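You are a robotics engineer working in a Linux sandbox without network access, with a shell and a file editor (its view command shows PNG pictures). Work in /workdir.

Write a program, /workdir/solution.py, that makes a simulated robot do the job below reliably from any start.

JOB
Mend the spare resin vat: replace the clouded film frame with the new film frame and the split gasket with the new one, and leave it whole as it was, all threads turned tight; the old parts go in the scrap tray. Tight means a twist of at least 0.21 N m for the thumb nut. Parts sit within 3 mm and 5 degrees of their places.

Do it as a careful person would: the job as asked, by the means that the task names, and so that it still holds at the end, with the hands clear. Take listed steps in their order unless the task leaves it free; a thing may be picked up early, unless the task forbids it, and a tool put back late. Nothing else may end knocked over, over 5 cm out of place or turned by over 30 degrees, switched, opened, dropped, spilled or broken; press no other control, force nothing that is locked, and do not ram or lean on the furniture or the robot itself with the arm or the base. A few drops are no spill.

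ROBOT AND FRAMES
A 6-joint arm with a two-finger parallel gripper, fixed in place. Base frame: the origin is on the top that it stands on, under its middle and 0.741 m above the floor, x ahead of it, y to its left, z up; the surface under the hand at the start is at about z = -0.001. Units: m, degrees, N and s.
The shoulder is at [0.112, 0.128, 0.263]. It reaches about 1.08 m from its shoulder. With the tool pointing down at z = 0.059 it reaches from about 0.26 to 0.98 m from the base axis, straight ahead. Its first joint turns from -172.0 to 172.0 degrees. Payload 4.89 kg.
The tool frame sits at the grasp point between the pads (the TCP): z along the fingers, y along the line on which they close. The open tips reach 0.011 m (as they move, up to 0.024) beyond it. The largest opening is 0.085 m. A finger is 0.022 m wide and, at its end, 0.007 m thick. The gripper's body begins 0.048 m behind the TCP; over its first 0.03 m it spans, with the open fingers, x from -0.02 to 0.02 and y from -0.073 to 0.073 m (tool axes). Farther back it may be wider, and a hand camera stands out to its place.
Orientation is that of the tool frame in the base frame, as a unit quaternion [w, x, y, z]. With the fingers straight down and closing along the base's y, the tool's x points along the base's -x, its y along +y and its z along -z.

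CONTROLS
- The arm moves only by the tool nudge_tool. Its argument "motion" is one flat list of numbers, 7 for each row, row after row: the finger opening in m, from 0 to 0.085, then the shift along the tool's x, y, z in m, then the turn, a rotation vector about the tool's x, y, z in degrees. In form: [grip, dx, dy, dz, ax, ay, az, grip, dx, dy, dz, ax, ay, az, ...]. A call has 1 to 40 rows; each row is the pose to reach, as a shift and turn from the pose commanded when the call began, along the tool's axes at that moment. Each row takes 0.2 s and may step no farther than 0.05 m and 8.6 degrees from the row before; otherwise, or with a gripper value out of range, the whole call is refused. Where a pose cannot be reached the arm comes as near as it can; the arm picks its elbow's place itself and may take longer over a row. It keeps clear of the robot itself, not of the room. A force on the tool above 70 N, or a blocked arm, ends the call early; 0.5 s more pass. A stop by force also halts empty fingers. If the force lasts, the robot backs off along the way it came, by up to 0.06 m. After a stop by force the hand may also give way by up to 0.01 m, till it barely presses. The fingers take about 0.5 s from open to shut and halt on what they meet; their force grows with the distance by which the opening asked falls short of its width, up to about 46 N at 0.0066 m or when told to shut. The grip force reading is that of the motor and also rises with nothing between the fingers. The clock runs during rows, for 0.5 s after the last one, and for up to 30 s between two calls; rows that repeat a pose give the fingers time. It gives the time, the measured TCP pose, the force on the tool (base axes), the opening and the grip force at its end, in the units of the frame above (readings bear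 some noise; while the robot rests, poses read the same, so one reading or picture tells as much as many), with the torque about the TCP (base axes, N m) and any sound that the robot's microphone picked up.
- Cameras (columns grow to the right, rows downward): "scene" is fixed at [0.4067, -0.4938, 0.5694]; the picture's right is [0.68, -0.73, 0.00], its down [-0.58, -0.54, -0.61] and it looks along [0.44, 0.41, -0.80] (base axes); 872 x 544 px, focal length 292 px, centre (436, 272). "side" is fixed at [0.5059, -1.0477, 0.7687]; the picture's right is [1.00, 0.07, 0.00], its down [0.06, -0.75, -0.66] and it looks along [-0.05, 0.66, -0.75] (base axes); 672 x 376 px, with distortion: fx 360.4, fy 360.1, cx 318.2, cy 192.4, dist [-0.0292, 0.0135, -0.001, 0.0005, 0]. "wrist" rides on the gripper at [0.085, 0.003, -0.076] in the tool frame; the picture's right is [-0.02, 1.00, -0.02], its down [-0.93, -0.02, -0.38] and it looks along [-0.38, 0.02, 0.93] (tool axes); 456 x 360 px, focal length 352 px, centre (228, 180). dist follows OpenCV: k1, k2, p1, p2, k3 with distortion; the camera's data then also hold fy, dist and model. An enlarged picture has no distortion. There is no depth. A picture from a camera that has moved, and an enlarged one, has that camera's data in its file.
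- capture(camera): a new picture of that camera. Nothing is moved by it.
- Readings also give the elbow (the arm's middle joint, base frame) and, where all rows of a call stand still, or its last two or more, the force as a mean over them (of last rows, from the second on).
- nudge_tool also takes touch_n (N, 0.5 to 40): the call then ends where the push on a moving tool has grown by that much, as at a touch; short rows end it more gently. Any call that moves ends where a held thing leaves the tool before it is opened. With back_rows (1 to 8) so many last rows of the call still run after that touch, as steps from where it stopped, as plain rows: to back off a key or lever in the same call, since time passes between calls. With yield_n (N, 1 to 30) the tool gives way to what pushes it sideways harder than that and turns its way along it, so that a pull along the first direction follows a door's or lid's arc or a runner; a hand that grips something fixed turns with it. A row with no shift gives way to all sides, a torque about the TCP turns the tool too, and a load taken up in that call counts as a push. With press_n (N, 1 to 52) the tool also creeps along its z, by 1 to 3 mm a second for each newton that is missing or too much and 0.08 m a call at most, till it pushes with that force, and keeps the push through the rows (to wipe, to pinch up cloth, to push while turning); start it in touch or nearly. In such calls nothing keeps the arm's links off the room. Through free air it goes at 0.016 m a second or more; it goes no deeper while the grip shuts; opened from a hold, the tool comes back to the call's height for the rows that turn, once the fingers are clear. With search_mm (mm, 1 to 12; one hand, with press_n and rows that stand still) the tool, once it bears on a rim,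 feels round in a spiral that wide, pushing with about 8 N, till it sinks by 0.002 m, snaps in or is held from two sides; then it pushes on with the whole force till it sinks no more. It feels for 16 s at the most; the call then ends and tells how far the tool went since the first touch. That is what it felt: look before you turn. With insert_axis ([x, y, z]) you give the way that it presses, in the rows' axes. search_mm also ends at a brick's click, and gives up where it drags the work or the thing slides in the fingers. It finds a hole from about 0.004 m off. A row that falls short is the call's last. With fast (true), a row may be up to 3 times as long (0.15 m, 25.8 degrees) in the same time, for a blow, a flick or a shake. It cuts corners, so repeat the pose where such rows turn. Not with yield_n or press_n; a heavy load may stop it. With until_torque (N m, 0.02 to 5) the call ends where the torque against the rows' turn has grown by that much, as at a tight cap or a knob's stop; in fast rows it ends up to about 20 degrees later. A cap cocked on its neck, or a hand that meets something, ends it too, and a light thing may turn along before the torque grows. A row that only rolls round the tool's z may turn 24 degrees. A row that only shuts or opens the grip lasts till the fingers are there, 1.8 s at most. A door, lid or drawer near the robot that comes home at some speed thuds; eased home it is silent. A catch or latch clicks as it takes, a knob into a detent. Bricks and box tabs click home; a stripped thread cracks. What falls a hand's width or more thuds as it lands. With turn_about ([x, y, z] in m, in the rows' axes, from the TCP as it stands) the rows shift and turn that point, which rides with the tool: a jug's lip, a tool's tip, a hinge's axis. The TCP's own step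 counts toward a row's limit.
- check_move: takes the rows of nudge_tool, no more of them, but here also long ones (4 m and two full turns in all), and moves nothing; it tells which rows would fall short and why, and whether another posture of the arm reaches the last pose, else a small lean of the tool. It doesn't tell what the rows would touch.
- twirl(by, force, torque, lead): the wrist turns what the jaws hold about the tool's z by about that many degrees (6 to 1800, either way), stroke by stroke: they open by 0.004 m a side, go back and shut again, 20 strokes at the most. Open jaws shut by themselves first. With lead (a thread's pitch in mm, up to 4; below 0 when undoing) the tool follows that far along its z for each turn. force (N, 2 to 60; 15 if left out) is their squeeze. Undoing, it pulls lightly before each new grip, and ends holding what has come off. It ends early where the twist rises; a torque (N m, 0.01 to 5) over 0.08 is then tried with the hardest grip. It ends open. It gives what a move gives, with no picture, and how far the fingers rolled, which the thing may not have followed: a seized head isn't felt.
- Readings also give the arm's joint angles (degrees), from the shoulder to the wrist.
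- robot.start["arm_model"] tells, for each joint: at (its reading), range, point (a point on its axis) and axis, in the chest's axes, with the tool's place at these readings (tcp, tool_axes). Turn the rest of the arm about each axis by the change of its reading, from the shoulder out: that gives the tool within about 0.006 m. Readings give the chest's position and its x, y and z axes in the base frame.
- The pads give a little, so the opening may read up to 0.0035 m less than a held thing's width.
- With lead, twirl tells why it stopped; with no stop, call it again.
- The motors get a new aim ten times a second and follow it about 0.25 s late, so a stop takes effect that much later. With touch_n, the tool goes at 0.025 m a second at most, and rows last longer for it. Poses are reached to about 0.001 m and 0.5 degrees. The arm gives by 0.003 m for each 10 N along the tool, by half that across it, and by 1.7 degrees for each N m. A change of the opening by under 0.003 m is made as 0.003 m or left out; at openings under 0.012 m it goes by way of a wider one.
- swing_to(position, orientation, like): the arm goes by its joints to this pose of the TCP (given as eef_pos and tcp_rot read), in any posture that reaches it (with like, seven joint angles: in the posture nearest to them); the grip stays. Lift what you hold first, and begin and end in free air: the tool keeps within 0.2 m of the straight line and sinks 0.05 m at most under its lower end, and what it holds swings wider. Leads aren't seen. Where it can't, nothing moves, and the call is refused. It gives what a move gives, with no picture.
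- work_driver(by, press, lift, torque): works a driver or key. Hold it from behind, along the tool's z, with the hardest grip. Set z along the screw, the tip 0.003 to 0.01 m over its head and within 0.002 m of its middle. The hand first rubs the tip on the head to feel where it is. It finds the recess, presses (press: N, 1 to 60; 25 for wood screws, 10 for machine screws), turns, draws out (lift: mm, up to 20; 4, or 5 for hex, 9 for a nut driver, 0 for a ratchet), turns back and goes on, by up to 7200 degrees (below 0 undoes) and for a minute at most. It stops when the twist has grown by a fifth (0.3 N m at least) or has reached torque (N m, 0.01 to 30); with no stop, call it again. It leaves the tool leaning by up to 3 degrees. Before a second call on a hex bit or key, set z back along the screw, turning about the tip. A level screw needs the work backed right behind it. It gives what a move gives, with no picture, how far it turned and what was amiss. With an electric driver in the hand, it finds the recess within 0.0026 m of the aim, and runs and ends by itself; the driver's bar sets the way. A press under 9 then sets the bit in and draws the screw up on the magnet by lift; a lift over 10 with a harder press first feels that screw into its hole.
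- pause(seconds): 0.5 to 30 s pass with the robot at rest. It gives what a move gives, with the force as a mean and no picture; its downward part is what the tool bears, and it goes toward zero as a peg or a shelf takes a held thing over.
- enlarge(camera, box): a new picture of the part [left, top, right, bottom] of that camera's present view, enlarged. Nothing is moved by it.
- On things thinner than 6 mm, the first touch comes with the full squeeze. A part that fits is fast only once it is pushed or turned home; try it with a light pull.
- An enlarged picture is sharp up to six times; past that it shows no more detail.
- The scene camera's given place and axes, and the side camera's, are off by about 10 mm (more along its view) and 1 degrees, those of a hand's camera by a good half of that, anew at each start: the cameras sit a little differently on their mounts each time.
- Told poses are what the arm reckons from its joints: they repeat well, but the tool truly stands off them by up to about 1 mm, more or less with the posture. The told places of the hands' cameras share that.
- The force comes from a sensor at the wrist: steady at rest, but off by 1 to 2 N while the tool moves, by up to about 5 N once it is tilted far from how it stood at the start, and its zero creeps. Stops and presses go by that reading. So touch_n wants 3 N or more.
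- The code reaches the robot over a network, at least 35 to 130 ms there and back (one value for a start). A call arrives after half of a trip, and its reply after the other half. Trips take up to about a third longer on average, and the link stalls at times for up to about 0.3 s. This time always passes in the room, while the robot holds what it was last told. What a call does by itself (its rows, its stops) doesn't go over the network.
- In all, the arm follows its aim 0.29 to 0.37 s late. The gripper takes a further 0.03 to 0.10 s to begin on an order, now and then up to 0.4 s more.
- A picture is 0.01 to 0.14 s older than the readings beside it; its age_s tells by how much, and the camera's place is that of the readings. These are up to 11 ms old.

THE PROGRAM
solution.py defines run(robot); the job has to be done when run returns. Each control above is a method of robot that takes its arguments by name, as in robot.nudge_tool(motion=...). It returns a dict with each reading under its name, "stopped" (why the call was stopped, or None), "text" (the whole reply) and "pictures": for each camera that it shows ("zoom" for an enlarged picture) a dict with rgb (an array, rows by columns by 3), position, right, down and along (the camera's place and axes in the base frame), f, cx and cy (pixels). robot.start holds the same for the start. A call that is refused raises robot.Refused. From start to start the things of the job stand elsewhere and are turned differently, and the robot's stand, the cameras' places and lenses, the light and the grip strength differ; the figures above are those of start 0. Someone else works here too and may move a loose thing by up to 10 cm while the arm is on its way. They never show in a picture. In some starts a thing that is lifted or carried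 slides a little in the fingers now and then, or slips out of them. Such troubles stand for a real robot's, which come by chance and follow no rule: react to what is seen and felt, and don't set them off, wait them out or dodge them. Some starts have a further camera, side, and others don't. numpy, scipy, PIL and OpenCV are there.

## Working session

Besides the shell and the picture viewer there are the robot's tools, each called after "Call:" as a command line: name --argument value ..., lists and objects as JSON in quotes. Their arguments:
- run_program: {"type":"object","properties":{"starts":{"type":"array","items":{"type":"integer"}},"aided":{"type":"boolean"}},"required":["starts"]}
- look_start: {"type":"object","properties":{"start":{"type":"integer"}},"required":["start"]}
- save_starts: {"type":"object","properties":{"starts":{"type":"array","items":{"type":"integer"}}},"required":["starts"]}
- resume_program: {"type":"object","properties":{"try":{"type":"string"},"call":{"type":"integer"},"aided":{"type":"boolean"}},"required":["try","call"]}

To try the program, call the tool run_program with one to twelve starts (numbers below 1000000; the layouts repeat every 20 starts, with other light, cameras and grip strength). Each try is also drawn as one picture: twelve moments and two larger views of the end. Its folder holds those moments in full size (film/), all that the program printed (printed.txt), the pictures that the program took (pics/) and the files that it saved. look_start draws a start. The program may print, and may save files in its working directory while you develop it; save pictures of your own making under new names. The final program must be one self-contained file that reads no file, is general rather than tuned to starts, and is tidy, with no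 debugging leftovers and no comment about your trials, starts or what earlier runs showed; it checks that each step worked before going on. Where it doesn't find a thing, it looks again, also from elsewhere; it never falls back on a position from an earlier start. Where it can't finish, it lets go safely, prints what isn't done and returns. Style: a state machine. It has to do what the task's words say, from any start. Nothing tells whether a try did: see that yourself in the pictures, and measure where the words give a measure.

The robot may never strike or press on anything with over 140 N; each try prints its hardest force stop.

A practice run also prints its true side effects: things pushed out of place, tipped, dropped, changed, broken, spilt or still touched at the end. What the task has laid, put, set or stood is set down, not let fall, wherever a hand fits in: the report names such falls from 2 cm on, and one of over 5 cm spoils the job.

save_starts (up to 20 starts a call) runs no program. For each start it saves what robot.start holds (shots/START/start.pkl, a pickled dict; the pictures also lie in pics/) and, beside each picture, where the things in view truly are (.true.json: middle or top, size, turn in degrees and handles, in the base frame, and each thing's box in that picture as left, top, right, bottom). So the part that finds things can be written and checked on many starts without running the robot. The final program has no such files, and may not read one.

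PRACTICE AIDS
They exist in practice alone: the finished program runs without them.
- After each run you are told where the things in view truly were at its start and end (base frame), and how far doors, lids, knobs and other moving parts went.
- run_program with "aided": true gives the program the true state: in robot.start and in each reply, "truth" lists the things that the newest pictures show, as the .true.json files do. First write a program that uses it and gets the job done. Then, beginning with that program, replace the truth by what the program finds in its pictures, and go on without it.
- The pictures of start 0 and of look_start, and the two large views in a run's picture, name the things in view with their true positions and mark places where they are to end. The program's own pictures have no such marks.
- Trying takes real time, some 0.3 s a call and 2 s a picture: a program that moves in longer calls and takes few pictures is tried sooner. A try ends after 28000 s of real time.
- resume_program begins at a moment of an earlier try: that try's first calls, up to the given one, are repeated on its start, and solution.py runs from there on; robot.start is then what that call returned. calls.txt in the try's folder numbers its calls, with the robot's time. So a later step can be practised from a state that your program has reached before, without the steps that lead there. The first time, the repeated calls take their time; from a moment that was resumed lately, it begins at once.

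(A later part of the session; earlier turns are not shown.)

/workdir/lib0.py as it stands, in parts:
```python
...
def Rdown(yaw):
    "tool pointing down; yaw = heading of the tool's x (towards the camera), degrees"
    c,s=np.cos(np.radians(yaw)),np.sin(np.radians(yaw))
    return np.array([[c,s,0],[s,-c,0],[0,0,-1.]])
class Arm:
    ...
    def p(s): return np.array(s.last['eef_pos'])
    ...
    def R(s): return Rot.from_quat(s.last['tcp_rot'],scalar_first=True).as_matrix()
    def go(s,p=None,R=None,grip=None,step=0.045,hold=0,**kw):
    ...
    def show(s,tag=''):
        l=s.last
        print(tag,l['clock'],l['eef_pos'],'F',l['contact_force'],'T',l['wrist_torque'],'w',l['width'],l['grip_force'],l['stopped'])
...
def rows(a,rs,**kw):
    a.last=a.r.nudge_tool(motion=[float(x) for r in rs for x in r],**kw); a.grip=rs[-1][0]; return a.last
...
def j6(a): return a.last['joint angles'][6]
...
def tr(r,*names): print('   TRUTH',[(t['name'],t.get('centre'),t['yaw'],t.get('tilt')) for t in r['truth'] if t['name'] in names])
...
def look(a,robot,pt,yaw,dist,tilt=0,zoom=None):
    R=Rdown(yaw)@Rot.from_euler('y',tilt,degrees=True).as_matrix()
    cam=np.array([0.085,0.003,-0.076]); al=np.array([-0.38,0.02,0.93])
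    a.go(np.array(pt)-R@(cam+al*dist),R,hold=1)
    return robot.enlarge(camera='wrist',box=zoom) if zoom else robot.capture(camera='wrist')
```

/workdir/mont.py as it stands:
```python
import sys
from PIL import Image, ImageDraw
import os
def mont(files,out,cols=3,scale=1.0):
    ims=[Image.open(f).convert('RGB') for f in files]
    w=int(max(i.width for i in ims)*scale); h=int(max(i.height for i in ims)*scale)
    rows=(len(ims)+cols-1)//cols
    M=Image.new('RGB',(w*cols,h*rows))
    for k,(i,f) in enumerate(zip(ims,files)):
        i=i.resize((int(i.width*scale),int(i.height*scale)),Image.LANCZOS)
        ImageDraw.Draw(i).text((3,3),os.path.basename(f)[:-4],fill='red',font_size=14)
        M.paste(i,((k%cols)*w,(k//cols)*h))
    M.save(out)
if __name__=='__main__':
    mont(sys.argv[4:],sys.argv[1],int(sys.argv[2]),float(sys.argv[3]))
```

Call:
run_program --starts '[0,1,7,11,12,15]' --aided true

```text
start 0: the program ran to its end; ended at 52 s after 34 calls; force stops 0; side effects: none; picture: runs/009_start0/film.png
truly, at the start (base frame, m): vat carrier middle [0.406, -0.241, 0.029], turned 2.0 degrees; new film frame middle [0.244, -0.274, 0.011], turned -25.0 degrees; new gasket middle [0.307, -0.137, 0.016], turned -25.0 degrees; vat body middle [0.406, -0.241, 0.031], turned 2.0 degrees; dust cover middle [0.406, -0.242, 0.054], turned 2.0 degrees; thumb nut middle [0.32, -0.244, 0.056], turned 2.0 degrees; thumb nut middle [0.492, -0.238, 0.056], turned -170.0 degrees; clouded film frame middle [0.406, -0.24, 0.02], turned 2.0 degrees; split gasket middle [0.406, -0.24, 0.023], turned 2.0 degrees; scrap tray top [0.705, -0.563, 0.002], turned -48.0 degrees; leaflet middle [0.589, -0.1, 0.123], turned -43.0 degrees
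truly, at the end (base frame, m): vat carrier middle [0.406, -0.244, 0.029], turned 2.0 degrees; new film frame middle [0.245, -0.277, 0.011], turned -24.0 degrees; new gasket middle [0.308, -0.141, 0.016], turned -24.0 degrees; vat body middle [0.406, -0.244, 0.031], turned 2.0 degrees; dust cover middle [0.705, -0.564, 0.015], turned 2.0 degrees; thumb nut middle [0.321, -0.247, 0.056], turned 2.0 degrees; thumb nut middle [0.492, -0.241, 0.056], turned -170.0 degrees; clouded film frame middle [0.406, -0.243, 0.02], turned 2.0 degrees; split gasket middle [0.406, -0.243, 0.023], turned 2.0 degrees; scrap tray top [0.705, -0.563, 0.002], turned -48.0 degrees; leaflet middle [0.589, -0.1, 0.123], turned -43.0 degrees; scrap tray middle [0.705, -0.563, 0.013], turned -48.0 degrees
top -0.0009310344827586151
at wall 28.6 [0.4077, -0.2815, 0.0549] F [0.1, -0.5, -0.2] T [0.07, 0.01, 0.02] w 0.0239 0.1 None
gripped 29.8 [0.4077, -0.2812, 0.0548] F [-0.2, 1.2, 0.7] T [0.35, 0.12, -0.05] w 0.0083 45.5 None
lift [-0.61, 0.31, -14.19] 31.9 [0.4076, -0.2819, 0.0611] F [-0.6, -0.1, -14.0] T [-0.32, -0.32, 0.03] w 0.0083 45.9 None
   TRUTH [('vat carrier', [0.406, -0.242, 0.034], 2.0, 1), ('vat body', [0.406, -0.242, 0.036], 2.0, 2)]
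lift [-0.44, 0.32, -15.41] 34.1 [0.4079, -0.2823, 0.0753] F [-0.2, 0.3, -15.6] T [-0.65, -0.25, -0.02] w 0.0088 45.8 None
   TRUTH [('vat carrier', [0.406, -0.242, 0.047], 2.0, 2), ('vat body', [0.405, -0.242, 0.049], 2.0, 2)]
lift [-0.4, -0.03, -14.75] 36.2 [0.4078, -0.2823, 0.0853] F [-0.3, 0.0, -14.8] T [-0.62, -0.26, 0.0] w 0.0088 45.7 None
   TRUTH [('vat carrier', [0.405, -0.243, 0.057], 2.0, 2), ('vat body', [0.405, -0.242, 0.059], 2.0, 2)]
lift [-0.36, -0.11, -14.98] 38.4 [0.4073, -0.2821, 0.0954] F [-0.2, -0.1, -14.7] T [-0.6, -0.23, -0.01] w 0.0088 46.2 None
   TRUTH [('vat carrier', [0.405, -0.242, 0.067], 2.0, 2), ('vat body', [0.405, -0.242, 0.07], 2.0, 2)]
lift [-0.07, -0.6, -15.06] 40.6 [0.4078, -0.2823, 0.1057] F [-0.2, -0.5, -15.2] T [-0.55, -0.27, 0.0] w 0.0088 45.4 None
   TRUTH [('vat carrier', [0.405, -0.242, 0.077], 2.0, 2), ('vat body', [0.405, -0.242, 0.08], 2.0, 2)]
pause 44.2 [0.4077, -0.2823, 0.1057] F [-0.1, -0.9, -15.3] T [-0.48, -0.22, -0.01] w 0.0088 46.0 None
   TRUTH [('vat carrier', [0.405, -0.243, 0.077], 2.0, 2), ('new film frame', [0.244, -0.277, 0.061], -25.0, 3), ('new gasket', [0.307, -0.14, 0.058], -25.0, 4)]
down 49.2 [0.4083, -0.2839, 0.0561] F [0.0, -1.9, -11.1] T [-0.31, -0.34, 0.01] w 0.0083 46.2 stopped in row 21: the force on the tool changed by as much as was asked; the commanded pose now lies on the row's line, as far along as the tool got

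start 1: the program ran to its end; ended at 52 s after 34 calls; force stops 0; side effects: none; picture: runs/009_start1/film.png
truly, at the start (base frame, m): vat carrier middle [0.358, -0.32, 0.028], turned -46.0 degrees; new film frame middle [0.225, -0.281, 0.008], turned -34.0 degrees; new gasket middle [0.309, -0.157, 0.01], turned -34.0 degrees; vat body middle [0.358, -0.32, 0.031], turned -46.0 degrees; dust cover middle [0.358, -0.32, 0.054], turned -46.0 degrees; thumb nut middle [0.297, -0.258, 0.056], turned -46.0 degrees; thumb nut middle [0.42, -0.383, 0.056], turned -30.0 degrees; clouded film frame middle [0.358, -0.32, 0.019], turned -46.0 degrees; split gasket middle [0.358, -0.32, 0.022], turned -46.0 degrees; scrap tray top [0.697, -0.574, 0.002], turned -38.0 degrees; leaflet middle [0.66, -0.119, 0.136], turned -41.0 degrees
truly, at the end (base frame, m): vat carrier middle [0.358, -0.321, 0.028], turned -46.0 degrees; new film frame middle [0.225, -0.281, 0.008], turned -34.0 degrees; new gasket middle [0.309, -0.157, 0.01], turned -34.0 degrees; vat body middle [0.358, -0.321, 0.031], turned -46.0 degrees; dust cover middle [0.696, -0.575, 0.014], turned -46.0 degrees; thumb nut middle [0.297, -0.258, 0.056], turned -46.0 degrees; thumb nut middle [0.419, -0.384, 0.056], turned -30.0 degrees; clouded film frame middle [0.358, -0.321, 0.019], turned -46.0 degrees; split gasket middle [0.358, -0.321, 0.022], turned -46.0 degrees; scrap tray top [0.697, -0.574, 0.002], turned -38.0 degrees; leaflet middle [0.66, -0.119, 0.136], turned -41.0 degrees
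top -0.0010561576354679789
at wall 28.8 [0.3288, -0.3484, 0.0553] F [-0.1, 0.4, 0.5] T [-0.06, -0.02, 0.01] w 0.024 0.1 None
gripped 29.9 [0.3289, -0.3484, 0.0552] F [0.1, 0.5, 0.4] T [-0.05, -0.25, 0.15] w 0.0084 39.1 None
lift [0.18, 0.74, -13.87] 32.1 [0.3283, -0.3483, 0.0611] F [0.4, 0.6, -14.4] T [-0.23, 0.32, 0.0] w 0.0084 38.8 None
   TRUTH [('vat carrier', [0.357, -0.321, 0.032], -46.0, 2), ('vat body', [0.357, -0.321, 0.035], -46.0, 2)]
lift [-0.03, 0.37, -15.12] 34.3 [0.3283, -0.3487, 0.0753] F [0.1, 0.4, -15.6] T [-0.53, 0.43, 0.0] w 0.0092 39.2 None
   TRUTH [('vat carrier', [0.357, -0.322, 0.045], -46.0, 4), ('vat body', [0.357, -0.322, 0.048], -46.0, 4)]
lift [-0.12, 0.34, -15.37] 36.5 [0.3279, -0.3484, 0.0852] F [-0.2, 0.6, -15.1] T [-0.6, 0.35, 0.0] w 0.0092 39.4 None
   TRUTH [('vat carrier', [0.357, -0.322, 0.055], -46.0, 4), ('vat body', [0.357, -0.321, 0.057], -46.0, 4)]
lift [-0.08, 0.36, -15.26] 38.8 [0.3279, -0.3484, 0.0953] F [0.0, 0.5, -15.1] T [-0.56, 0.41, 0.0] w 0.0092 38.9 None
   TRUTH [('vat carrier', [0.357, -0.321, 0.065], -46.0, 5), ('vat body', [0.357, -0.321, 0.067], -46.0, 5)]
lift [0.0, 0.37, -15.34] 41.0 [0.328, -0.3489, 0.1058] F [0.1, 0.4, -15.6] T [-0.55, 0.43, 0.0] w 0.0092 38.9 None
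   TRUTH [('vat carrier', [0.357, -0.322, 0.075], -46.0, 5), ('vat body', [0.357, -0.322, 0.078], -46.0, 5)]
pause 44.9 [0.328, -0.3489, 0.1057] F [0.1, 0.2, -15.4] T [-0.51, 0.44, -0.01] w 0.0092 39.1 None
   TRUTH [('vat carrier', [0.357, -0.322, 0.075], -46.0, 5), ('new film frame', [0.225, -0.281, 0.008], -34.0, 0), ('new gasket', [0.307, -0.159, 0.051], -34.0, 5)]
down 49.7 [0.3279, -0.3488, 0.0567] F [-1.7, 0.0, -11.7] T [-0.51, 0.06, -0.03] w 0.0084 38.8 stopped in row 20: the force on the tool changed by as much as was asked; the commanded pose now lies on the row's line, as far along as the tool got

start 7: the program ran to its end; ended at 55 s after 34 calls; force stops 0; side effects: none; picture: runs/009_start7/film.png
truly, at the start (base frame, m): vat carrier middle [0.344, -0.841, 0.034], turned 43.0 degrees; new film frame middle [0.293, -0.821, 0.009], turned 89.0 degrees; new gasket middle [0.113, -0.826, 0.008], turned 90.0 degrees; vat body middle [0.344, -0.84, 0.038], turned 43.0 degrees; dust cover middle [0.343, -0.84, 0.061], turned 43.0 degrees; thumb nut middle [0.279, -0.9, 0.061], turned -114.0 degrees; thumb nut middle [0.405, -0.781, 0.065], turned 47.0 degrees; clouded film frame middle [0.346, -0.841, 0.028], turned 43.0 degrees; split gasket middle [0.345, -0.841, 0.03], turned 43.0 degrees; scrap tray top [0.237, -0.434, 0.002], turned -104.0 degrees; scrap tray middle [0.237, -0.434, 0.014], turned -104.0 degrees
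truly, at the end (base frame, m): vat carrier middle [0.348, -0.843, 0.028], turned 45.0 degrees; new film frame middle [0.291, -0.821, 0.009], turned 95.0 degrees; new gasket middle [0.113, -0.826, 0.008], turned 90.0 degrees; vat body middle [0.349, -0.842, 0.038], turned 45.0 degrees; dust cover middle [0.238, -0.435, 0.015], turned 43.0 degrees; thumb nut middle [0.288, -0.905, 0.063], turned -111.0 degrees; thumb nut middle [0.41, -0.782, 0.062], turned 63.0 degrees; clouded film frame middle [0.349, -0.842, 0.027], turned 45.0 degrees; split gasket middle [0.348, -0.842, 0.03], turned 45.0 degrees; scrap tray top [0.237, -0.434, 0.002], turned -104.0 degrees; scrap tray middle [0.237, -0.434, 0.014], turned -104.0 degrees
top -0.0013935960591133015
at wall 29.9 [0.3158, -0.8101, 0.061] F [-0.1, 0.7, 0.8] T [-0.1, -0.02, 0.02] w 0.0241 0.0 None
gripped 31.1 [0.3161, -0.8104, 0.0616] F [-0.3, 0.2, 0.7] T [-0.13, -0.24, 0.04] w 0.0083 48.9 None
lift [-0.19, 1.07, -12.8] 33.2 [0.3156, -0.8096, 0.0671] F [-0.2, 1.7, -12.5] T [0.04, 0.23, 0.04] w 0.0083 48.7 None
   TRUTH [('vat carrier', [0.343, -0.84, 0.037], 43.0, 2), ('vat body', [0.343, -0.839, 0.042], 43.0, 2)]
lift [0.13, 0.58, -15.14] 36.3 [0.3161, -0.81, 0.0817] F [0.3, 0.5, -14.9] T [0.34, 0.4, 0.0] w 0.0086 48.4 None
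   TRUTH [('vat carrier', [0.343, -0.84, 0.051], 43.0, 2), ('vat body', [0.344, -0.84, 0.056], 43.0, 3)]
lift [-0.37, 0.6, -15.13] 38.5 [0.3155, -0.8098, 0.0917] F [-0.3, 0.5, -14.8] T [0.33, 0.31, 0.0] w 0.0086 49.3 None
   TRUTH [('vat carrier', [0.342, -0.84, 0.061], 43.0, 2), ('vat body', [0.343, -0.839, 0.066], 43.0, 3)]
lift [-0.76, 0.44, -15.35] 40.6 [0.3157, -0.8101, 0.1013] F [-0.7, 0.1, -15.6] T [0.4, 0.27, 0.0] w 0.0086 48.2 None
   TRUTH [('vat carrier', [0.343, -0.84, 0.071], 43.0, 2), ('vat body', [0.344, -0.84, 0.075], 43.0, 3)]
lift [-0.78, 0.49, -15.13] 42.8 [0.3161, -0.8096, 0.1114] F [-0.9, 0.3, -15.1] T [0.36, 0.22, 0.01] w 0.0086 48.7 None
   TRUTH [('vat carrier', [0.343, -0.839, 0.081], 43.0, 2), ('vat body', [0.344, -0.839, 0.085], 43.0, 3)]
pause 46.4 [0.3161, -0.8096, 0.1114] F [-0.8, 0.3, -15.2] T [0.37, 0.23, 0.0] w 0.0086 48.9 None
   TRUTH [('vat carrier', [0.343, -0.839, 0.081], 43.0, 2), ('new film frame', [0.29, -0.816, 0.059], 91.0, 5), ('new gasket', [0.113, -0.826, 0.008], 90.0, 0)]
down 51.3 [0.3155, -0.8107, 0.0629] F [0.3, 0.4, -10.2] T [-0.03, 0.22, 0.0] w 0.0083 48.9 stopped in row 20: the force on the tool changed by as much as was asked; the commanded pose now lies on the row's line, as far along as the tool got

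start 11: the program ran to its end; ended at 53 s after 34 calls; force stops 0; side effects: none; picture: runs/009_start11/film.png
truly, at the start (base frame, m): vat carrier middle [0.324, 0.08, 0.039], turned -28.0 degrees; new film frame middle [0.312, 0.129, 0.01], turned 10.0 degrees; new gasket middle [0.287, 0.276, 0.01], turned 9.0 degrees; vat body middle [0.324, 0.08, 0.043], turned -27.0 degrees; dust cover middle [0.325, 0.081, 0.067], turned -28.0 degrees; thumb nut middle [0.242, 0.125, 0.066], turned 35.0 degrees; thumb nut middle [0.404, 0.039, 0.072], turned -28.0 degrees; clouded film frame middle [0.324, 0.079, 0.031], turned -27.0 degrees; split gasket middle [0.324, 0.079, 0.034], turned -27.0 degrees; scrap tray top [0.817, 0.278, 0.003], turned -5.0 degrees; scrap tray middle [0.817, 0.278, 0.014], turned -5.0 degrees; leaflet middle [0.43, 0.535, 0.141], turned 10.0 degrees
truly, at the end (base frame, m): vat carrier middle [0.325, 0.083, 0.039], turned -27.0 degrees; new film frame middle [0.312, 0.129, 0.01], turned 10.0 degrees; new gasket middle [0.287, 0.276, 0.01], turned 9.0 degrees; vat body middle [0.325, 0.083, 0.042], turned -27.0 degrees; dust cover middle [0.816, 0.278, 0.016], turned -27.0 degrees; thumb nut middle [0.242, 0.127, 0.066], turned 35.0 degrees; thumb nut middle [0.406, 0.043, 0.071], turned -27.0 degrees; clouded film frame middle [0.325, 0.082, 0.031], turned -27.0 degrees; split gasket middle [0.325, 0.082, 0.034], turned -27.0 degrees; scrap tray top [0.817, 0.278, 0.003], turned -5.0 degrees; leaflet middle [0.43, 0.535, 0.141], turned 10.0 degrees
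top -0.0020689655172413737
at wall 29.6 [0.3439, 0.1185, 0.066] F [-0.8, 0.0, -0.3] T [0.01, -0.12, 0.0] w 0.0239 0.0 None
gripped 30.7 [0.3437, 0.1181, 0.0664] F [-1.0, -1.1, 1.7] T [-0.16, 0.08, 0.0] w 0.0093 43.2 None
lift [-1.35, -0.29, -15.2] 32.8 [0.3438, 0.1191, 0.0723] F [-0.8, -0.5, -15.1] T [0.52, -0.36, 0.01] w 0.0093 42.6 None
   TRUTH [('vat carrier', [0.324, 0.082, 0.041], -28.0, 4), ('vat body', [0.325, 0.081, 0.045], -27.0, 3)]
lift [-0.81, 0.15, -17.42] 35.0 [0.3433, 0.1197, 0.0868] F [-0.6, 0.4, -17.7] T [0.57, -0.41, -0.01] w 0.0099 43.0 None
   TRUTH [('vat carrier', [0.324, 0.083, 0.054], -28.0, 6), ('vat body', [0.325, 0.082, 0.057], -27.0, 5)]
lift [-0.64, -0.83, -17.58] 37.1 [0.3442, 0.1197, 0.0964] F [-0.5, -0.8, -17.9] T [0.73, -0.39, -0.01] w 0.0099 43.0 None
   TRUTH [('vat carrier', [0.325, 0.083, 0.064], -28.0, 5), ('vat body', [0.325, 0.082, 0.067], -27.0, 5)]
lift [-0.72, -0.45, -17.4] 39.3 [0.3436, 0.1194, 0.1063] F [-0.6, -0.3, -17.3] T [0.67, -0.4, 0.0] w 0.0099 42.8 None
   TRUTH [('vat carrier', [0.324, 0.082, 0.074], -28.0, 5), ('vat body', [0.325, 0.082, 0.077], -27.0, 5)]
lift [0.01, -0.4, -17.58] 41.4 [0.3437, 0.1194, 0.1166] F [0.3, -0.6, -18.0] T [0.7, -0.27, -0.01] w 0.0099 43.0 None
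   TRUTH [('vat carrier', [0.324, 0.082, 0.084], -28.0, 5), ('vat body', [0.325, 0.082, 0.087], -27.0, 5)]
pause 45.0 [0.3437, 0.1194, 0.1166] F [-0.1, -0.3, -18.0] T [0.67, -0.32, 0.0] w 0.0099 43.0 None
   TRUTH [('vat carrier', [0.324, 0.082, 0.084], -28.0, 6), ('new film frame', [0.312, 0.129, 0.01], 10.0, 0), ('new gasket', [0.287, 0.276, 0.01], 9.0, 0)]
down 49.8 [0.3452, 0.1197, 0.0698] F [1.5, 0.2, -12.8] T [0.5, -0.2, 0.03] w 0.0093 42.5 stopped in row 21: the force on the tool changed by as much as was asked; the commanded pose now lies on the row's line, as far along as the tool got

start 12: the program ran to its end; ended at 52 s after 34 calls; force stops 1, the hardest at 70 N; side effects: none; picture: runs/009_start12/film.png
truly, at the start (base frame, m): vat carrier middle [0.183, 0.399, 0.035], turned 60.0 degrees; new film frame middle [0.129, 0.284, 0.015], turned 64.0 degrees; new gasket middle [-0.006, 0.352, 0.011], turned 60.0 degrees; vat body middle [0.182, 0.4, 0.038], turned 60.0 degrees; dust cover middle [0.18, 0.402, 0.061], turned 60.0 degrees; thumb nut middle [0.136, 0.322, 0.065], turned 24.0 degrees; thumb nut middle [0.226, 0.478, 0.064], turned -63.0 degrees; clouded film frame middle [0.183, 0.399, 0.026], turned 60.0 degrees; split gasket middle [0.183, 0.399, 0.029], turned 60.0 degrees; scrap tray top [0.449, 0.762, 0.004], turned 37.0 degrees; leaflet middle [0.083, 0.824, 0.128], turned 59.0 degrees
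truly, at the end (base frame, m): vat carrier middle [0.17, 0.417, 0.035], turned 62.0 degrees; new film frame middle [0.122, 0.299, 0.014], turned 64.0 degrees; new gasket middle [-0.006, 0.352, 0.011], turned 60.0 degrees; vat body middle [0.17, 0.419, 0.037], turned 62.0 degrees; dust cover middle [0.168, 0.42, 0.061], turned 62.0 degrees; thumb nut middle [0.126, 0.339, 0.065], turned 26.0 degrees; thumb nut middle [0.21, 0.498, 0.064], turned -61.0 degrees; clouded film frame middle [0.171, 0.418, 0.026], turned 62.0 degrees; split gasket middle [0.17, 0.418, 0.029], turned 62.0 degrees; scrap tray top [0.452, 0.761, 0.004], turned 37.0 degrees
top 0.002656157635467983
at wall 27.6 [0.2195, 0.3785, 0.0842] F [-0.2, 0.2, 0.1] T [-0.02, -0.02, -0.01] w 0.024 0.2 stopped in row 3: the force on the tool changed by as much as was asked; the commanded pose now lies on the row's line, as far along as the tool got
gripped 28.7 [0.2195, 0.3785, 0.0842] F [-0.2, 0.2, 0.0] T [-0.04, -0.03, -0.01] w 0.0 37.3 None
lift [-0.04, 0.27, -0.38] 30.9 [0.2195, 0.3795, 0.0942] F [-0.2, 0.2, -0.4] T [-0.03, -0.04, 0.01] w 0.0 37.7 None
   TRUTH [('vat carrier', [0.178, 0.412, 0.035], 63.0, 5), ('vat body', [0.177, 0.413, 0.037], 63.0, 5)]
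lift [-0.22, -0.05, -0.2] 33.1 [0.2196, 0.3794, 0.1038] F [-0.1, -0.3, -0.2] T [0.03, 0.0, -0.02] w 0.0 37.8 None
   TRUTH [('vat carrier', [0.178, 0.412, 0.035], 63.0, 5), ('vat body', [0.177, 0.413, 0.037], 63.0, 5)]
lift [-0.13, 0.13, -0.23] 35.4 [0.2195, 0.3791, 0.114] F [-0.2, 0.3, -0.3] T [-0.05, -0.04, -0.03] w 0.0 37.4 None
   TRUTH [('vat carrier', [0.178, 0.412, 0.035], 63.0, 5), ('vat body', [0.177, 0.413, 0.037], 63.0, 5)]
lift [-0.33, 0.12, -0.18] 37.6 [0.2194, 0.3792, 0.1236] F [-0.2, 0.3, -0.1] T [-0.03, -0.05, -0.01] w 0.0 37.1 None
   TRUTH [('vat carrier', [0.178, 0.412, 0.035], 63.0, 5), ('vat body', [0.177, 0.413, 0.037], 63.0, 5)]
lift [-0.12, -0.03, -0.31] 39.9 [0.2195, 0.3793, 0.1337] F [-0.2, 0.0, -0.5] T [-0.02, -0.03, 0.0] w 0.0 37.3 None
   TRUTH [('vat carrier', [0.178, 0.412, 0.035], 63.0, 5), ('vat body', [0.177, 0.413, 0.037], 63.0, 5)]
pause 43.5 [0.2195, 0.3793, 0.1337] F [0.0, -0.1, -0.4] T [-0.01, 0.0, 0.01] w 0.0 36.7 None
   TRUTH [('vat carrier', [0.178, 0.412, 0.035], 63.0, 5), ('new film frame', [0.131, 0.294, 0.014], 65.0, 2), ('new gasket', [-0.006, 0.352, 0.011], 60.0, 0)]
down 48.6 [0.2204, 0.3791, 0.0756] F [2.8, -1.1, 3.0] T [-0.05, -0.1, 0.01] w 0.0 37.6 None

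start 15: the program ran to its end; ended at 48 s after 34 calls; force stops 0; side effects: none; picture: runs/009_start15/film.png
truly, at the start (base frame, m): vat carrier middle [0.359, -0.758, 0.037], turned 94.0 degrees; new film frame middle [0.3, -0.806, 0.008], turned 99.0 degrees; new gasket middle [0.152, -0.83, 0.008], turned 99.0 degrees; vat body middle [0.359, -0.759, 0.041], turned 94.0 degrees; dust cover middle [0.359, -0.757, 0.066], turned 94.0 degrees; thumb nut middle [0.366, -0.851, 0.076], turned 24.0 degrees; thumb nut middle [0.353, -0.661, 0.06], turned -178.0 degrees; clouded film frame middle [0.359, -0.76, 0.028], turned 94.0 degrees; split gasket middle [0.359, -0.759, 0.031], turned 94.0 degrees; scrap tray top [0.262, -0.444, 0.001], turned -56.0 degrees; scrap tray middle [0.262, -0.444, 0.012], turned -56.0 degrees
truly, at the end (base frame, m): vat carrier middle [0.33, -0.76, 0.036], turned 94.0 degrees; new film frame middle [0.3, -0.806, 0.008], turned 99.0 degrees; new gasket middle [0.152, -0.83, 0.008], turned 99.0 degrees; vat body middle [0.33, -0.761, 0.04], turned 94.0 degrees; dust cover middle [0.262, -0.445, 0.015], turned 94.0 degrees; thumb nut middle [0.333, -0.855, 0.069], turned 24.0 degrees; thumb nut middle [0.32, -0.664, 0.065], turned -178.0 degrees; clouded film frame middle [0.331, -0.761, 0.027], turned 94.0 degrees; split gasket middle [0.331, -0.761, 0.03], turned 94.0 degrees; scrap tray top [0.262, -0.444, 0.001], turned -56.0 degrees; scrap tray middle [0.262, -0.444, 0.012], turned -56.0 degrees; leaflet middle [-0.077, -0.565, 0.128], turned 97.0 degrees
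top 0.0004807881773398956
at wall 26.3 [0.3141, -0.762, 0.0663] F [-1.1, 0.5, -0.7] T [-0.08, -0.14, 0.0] w 0.0239 0.0 None
gripped 27.3 [0.314, -0.762, 0.0669] F [-0.6, 0.4, -0.6] T [-0.09, -0.06, -0.13] w 0.0091 36.0 None
lift [1.59, 0.19, -16.07] 29.4 [0.3138, -0.7614, 0.0709] F [0.0, 1.0, -16.0] T [0.14, 0.57, 0.01] w 0.0096 35.7 None
   TRUTH [('vat carrier', [0.359, -0.757, 0.038], 94.0, 5), ('vat body', [0.359, -0.758, 0.042], 95.0, 5)]
lift [-0.21, -0.67, -16.41] 31.5 [0.3132, -0.7621, 0.087] F [-0.4, -1.3, -15.9] T [0.1, 0.47, -0.1] w 0.0117 35.1 None
   TRUTH [('vat carrier', [0.355, -0.758, 0.047], 94.0, 12), ('vat body', [0.355, -0.759, 0.05], 95.0, 13)]
lift [-0.23, -0.04, -18.0] 33.5 [0.3139, -0.7617, 0.0963] F [-0.5, 0.2, -17.9] T [0.16, 0.39, -0.03] w 0.0133 36.0 None
   TRUTH [('vat carrier', [0.354, -0.758, 0.051], 95.0, 18), ('vat body', [0.354, -0.759, 0.055], 95.0, 18)]
lift [-0.07, -0.1, -17.87] 35.6 [0.3131, -0.7621, 0.1063] F [0.0, 0.0, -17.5] T [0.05, 0.5, -0.03] w 0.014 35.9 None
   TRUTH [('vat carrier', [0.35, -0.759, 0.057], 95.0, 24), ('vat body', [0.351, -0.76, 0.06], 95.0, 24)]
lift [-0.21, -0.31, -0.21] 37.2 [0.3141, -0.7633, 0.1186] F [-0.2, -0.3, -0.3] T [0.03, 0.0, -0.01] w 0.0 28.8 stopped in row 7: the held thing left the tool; the commanded pose is now the measured one
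   TRUTH [('vat carrier', [0.33, -0.76, 0.036], 94.0, 6), ('vat body', [0.33, -0.761, 0.04], 94.0, 6)]
pause 40.8 [0.314, -0.7632, 0.1184] F [0.2, 0.1, -0.3] T [-0.02, 0.04, 0.0] w 0.0 28.7 None
   TRUTH [('vat carrier', [0.33, -0.76, 0.036], 94.0, 6), ('new film frame', [0.3, -0.806, 0.008], 99.0, 0), ('new gasket', [0.152, -0.83, 0.008], 99.0, 0)]
down 45.5 [0.3144, -0.7634, 0.0585] F [0.6, 0.1, -0.6] T [-0.03, 0.09, 0.01] w 0.0 29.0 None
```

```bash
cd /workdir
python3 mont.py tmp/a.png 3 1.3 $(for s in 0 1 7 11 12 15; do ls runs/009_start$s/pics/*wrist.png | sed -n 2p; done); python3 mont.py tmp/b.png 2 0.95 $(for s in 0 1 7 12; do ls runs/009_start$s/pics/*zoom.png ; done)
```

```text
(no output)
```

View /workdir/tmp/a.png

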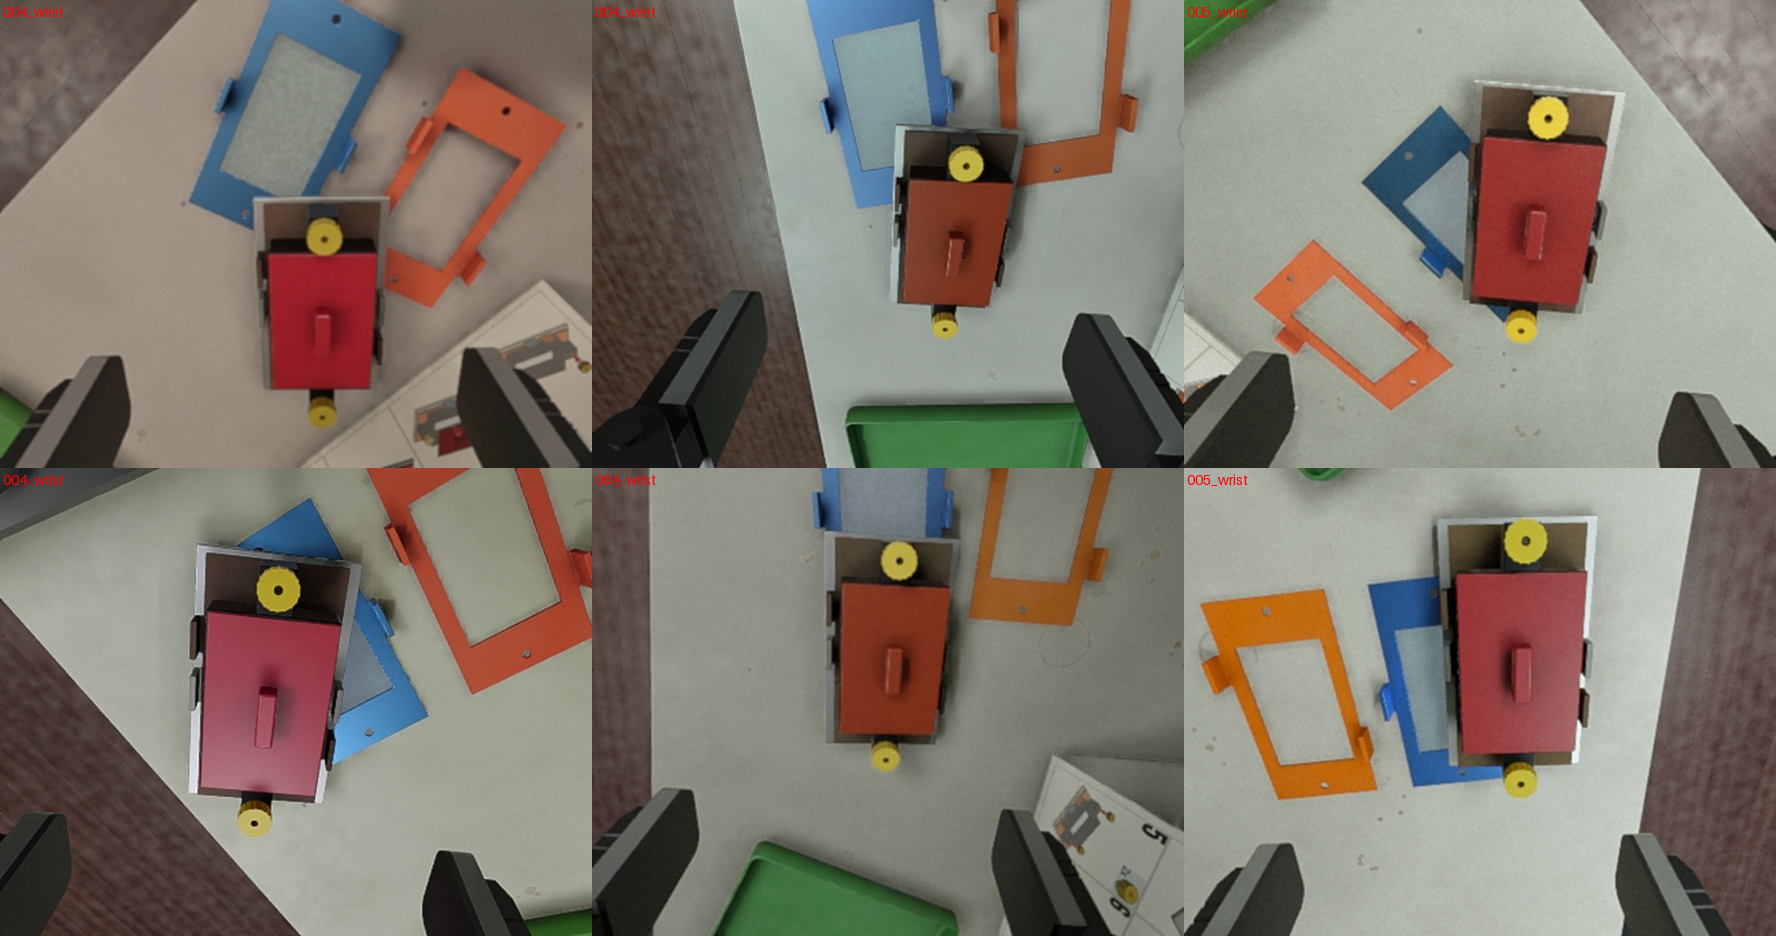

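View /workdir/tmp/b.png

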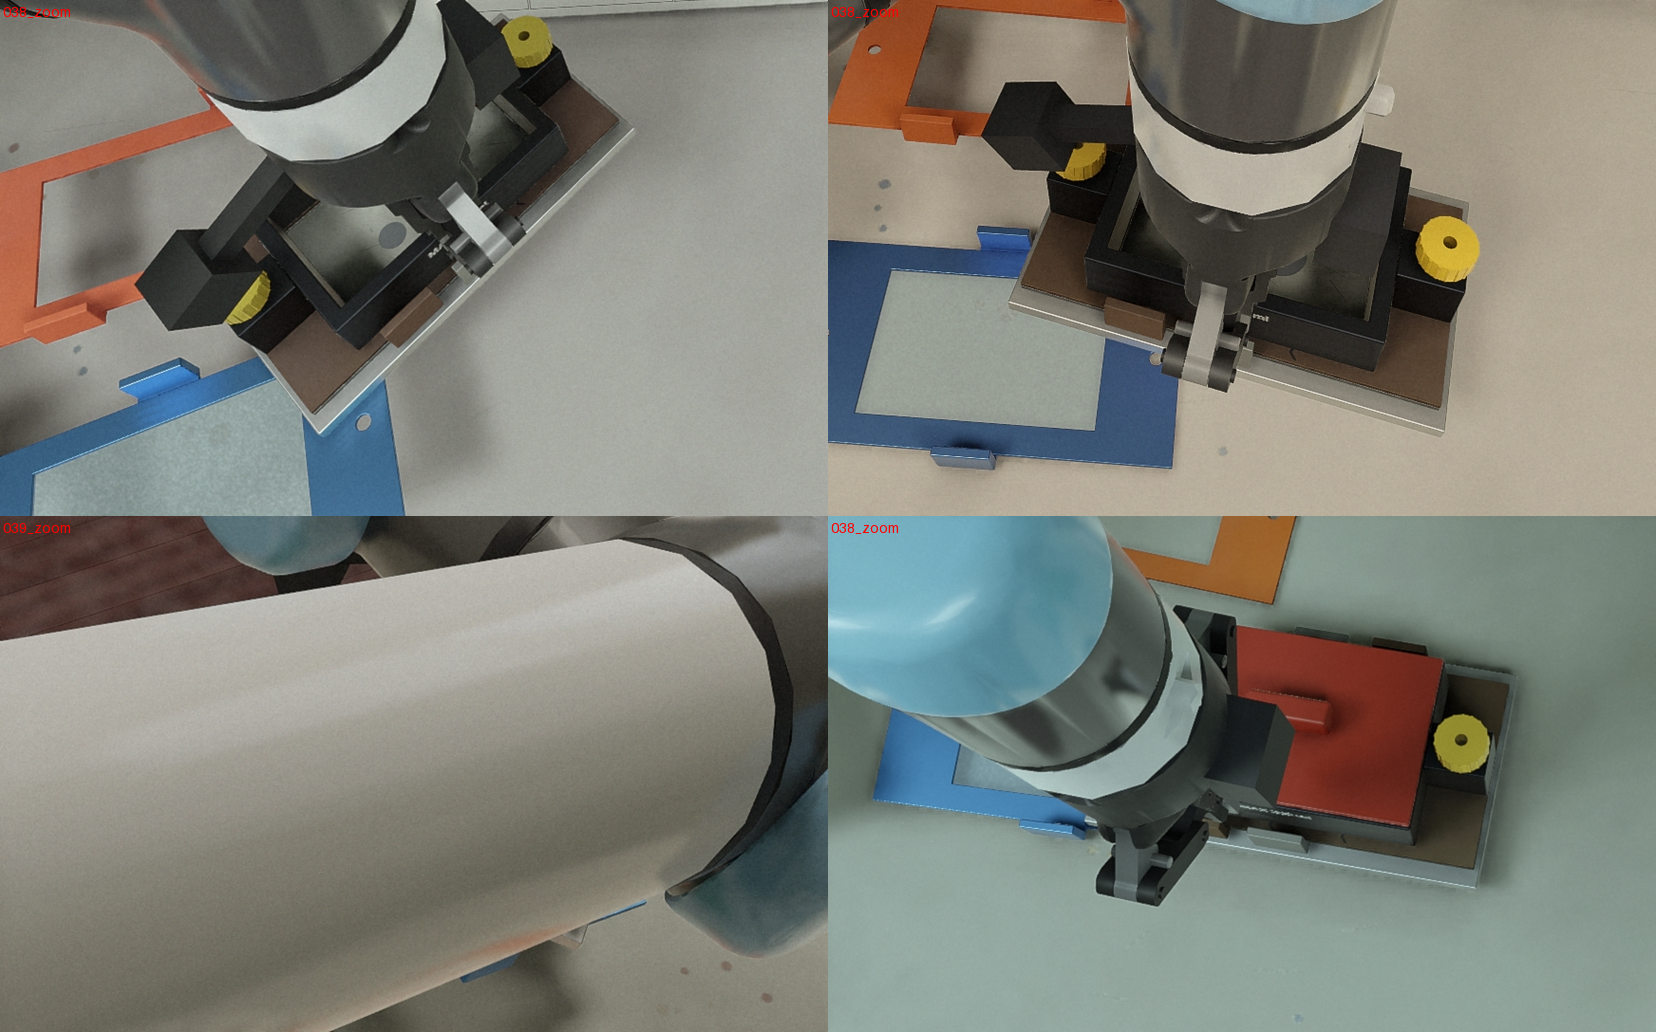

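```bash
cd /workdir; cat >> lib0.py <<'EOF'
def heading(yaw): return np.array([np.cos(np.radians(yaw)),np.sin(np.radians(yaw)),0])
Z=np.array([0,0,1.])
def j1at(c): return np.degrees(np.arctan2(c[1],c[0]-0.06)-np.arcsin(0.134/np.hypot(c[1],c[0]-0.06)))
def wrap(x): return (x+180)%360-180
def best(c,yaw): return yaw if abs(wrap(j1at(c)+180-yaw))<=90 else yaw+180
def travel(a,p,yaw,grip=None,h=0.3):
    cur=np.degrees(np.arctan2(a.R[1,0],a.R[0,0]))
    a.go([a.p[0],a.p[1],h],Rdown(cur))
    want=wrap(j1at(p)+180-yaw); d=(j1at(p)-want)-(a.last['joint angles'][0]-j6(a))
    p0=a.p; q=np.array([p[0],p[1],h])
    a.go((p0+q)/2,Rdown(cur+d/2),grip); a.go(q,Rdown(yaw)); a.go(p)
EOF
cat lib0.py > solution.py; cat >> solution.py <<'EOF'
def run(robot):
    a=Arm(robot)
    T={t['name']:t for t in robot.start['truth']}
    b=T['vat carrier']; s=b['size'][0]/0.211; c=np.array(b['centre']); z0=T['new gasket']['foot_top_z'][0]
    for name in ('new gasket','new film frame'):
        t=T[name]
        if name=='new gasket' and t['tilt']==0: continue
        f=np.array(t['centre']); u=heading(t['yaw']); v=heading(t['yaw']+90)
        off=0.039 if name=='new gasket' else 0
        g=max((f+k*s*(u*off+v*0.056) for k in (1,-1)),key=lambda g:np.linalg.norm(g-c))
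        d=(f-c)*[1,1,0]; d/=np.linalg.norm(d)
        ya=np.degrees(np.arctan2(d[1],d[0]))
        m=(c+f)/2; m[2]=z0+0.005
        travel(a,m+Z*0.2,ya,0.085)
        look(a,robot,m,ya,0.2,-30,[114,90,342,270])
        yaw=best(g,t['yaw'])
        travel(a,g+Z*0.08,yaw,0.018,h=0.15)
        a.go(g+Z*0.021,step=0.004,touch_n=4); a.show('at tab')
        a.go(grip=0); a.show('gripped')
        for k in range(6):
            e=a.R.T@d
            rows(a,[[0,*(e*0.002*i),0,0,0] for i in (1,2,3,4,5)]); print(k,a.last['contact_force'],a.last['wrist_torque'],a.last['width'],a.last['stopped'])
            if k%2: tr(robot.capture(camera='scene'),name,'vat carrier')
        a.go(grip=0.018); a.go(a.p+Z*0.08)
EOF
```

```text
(no output)
```

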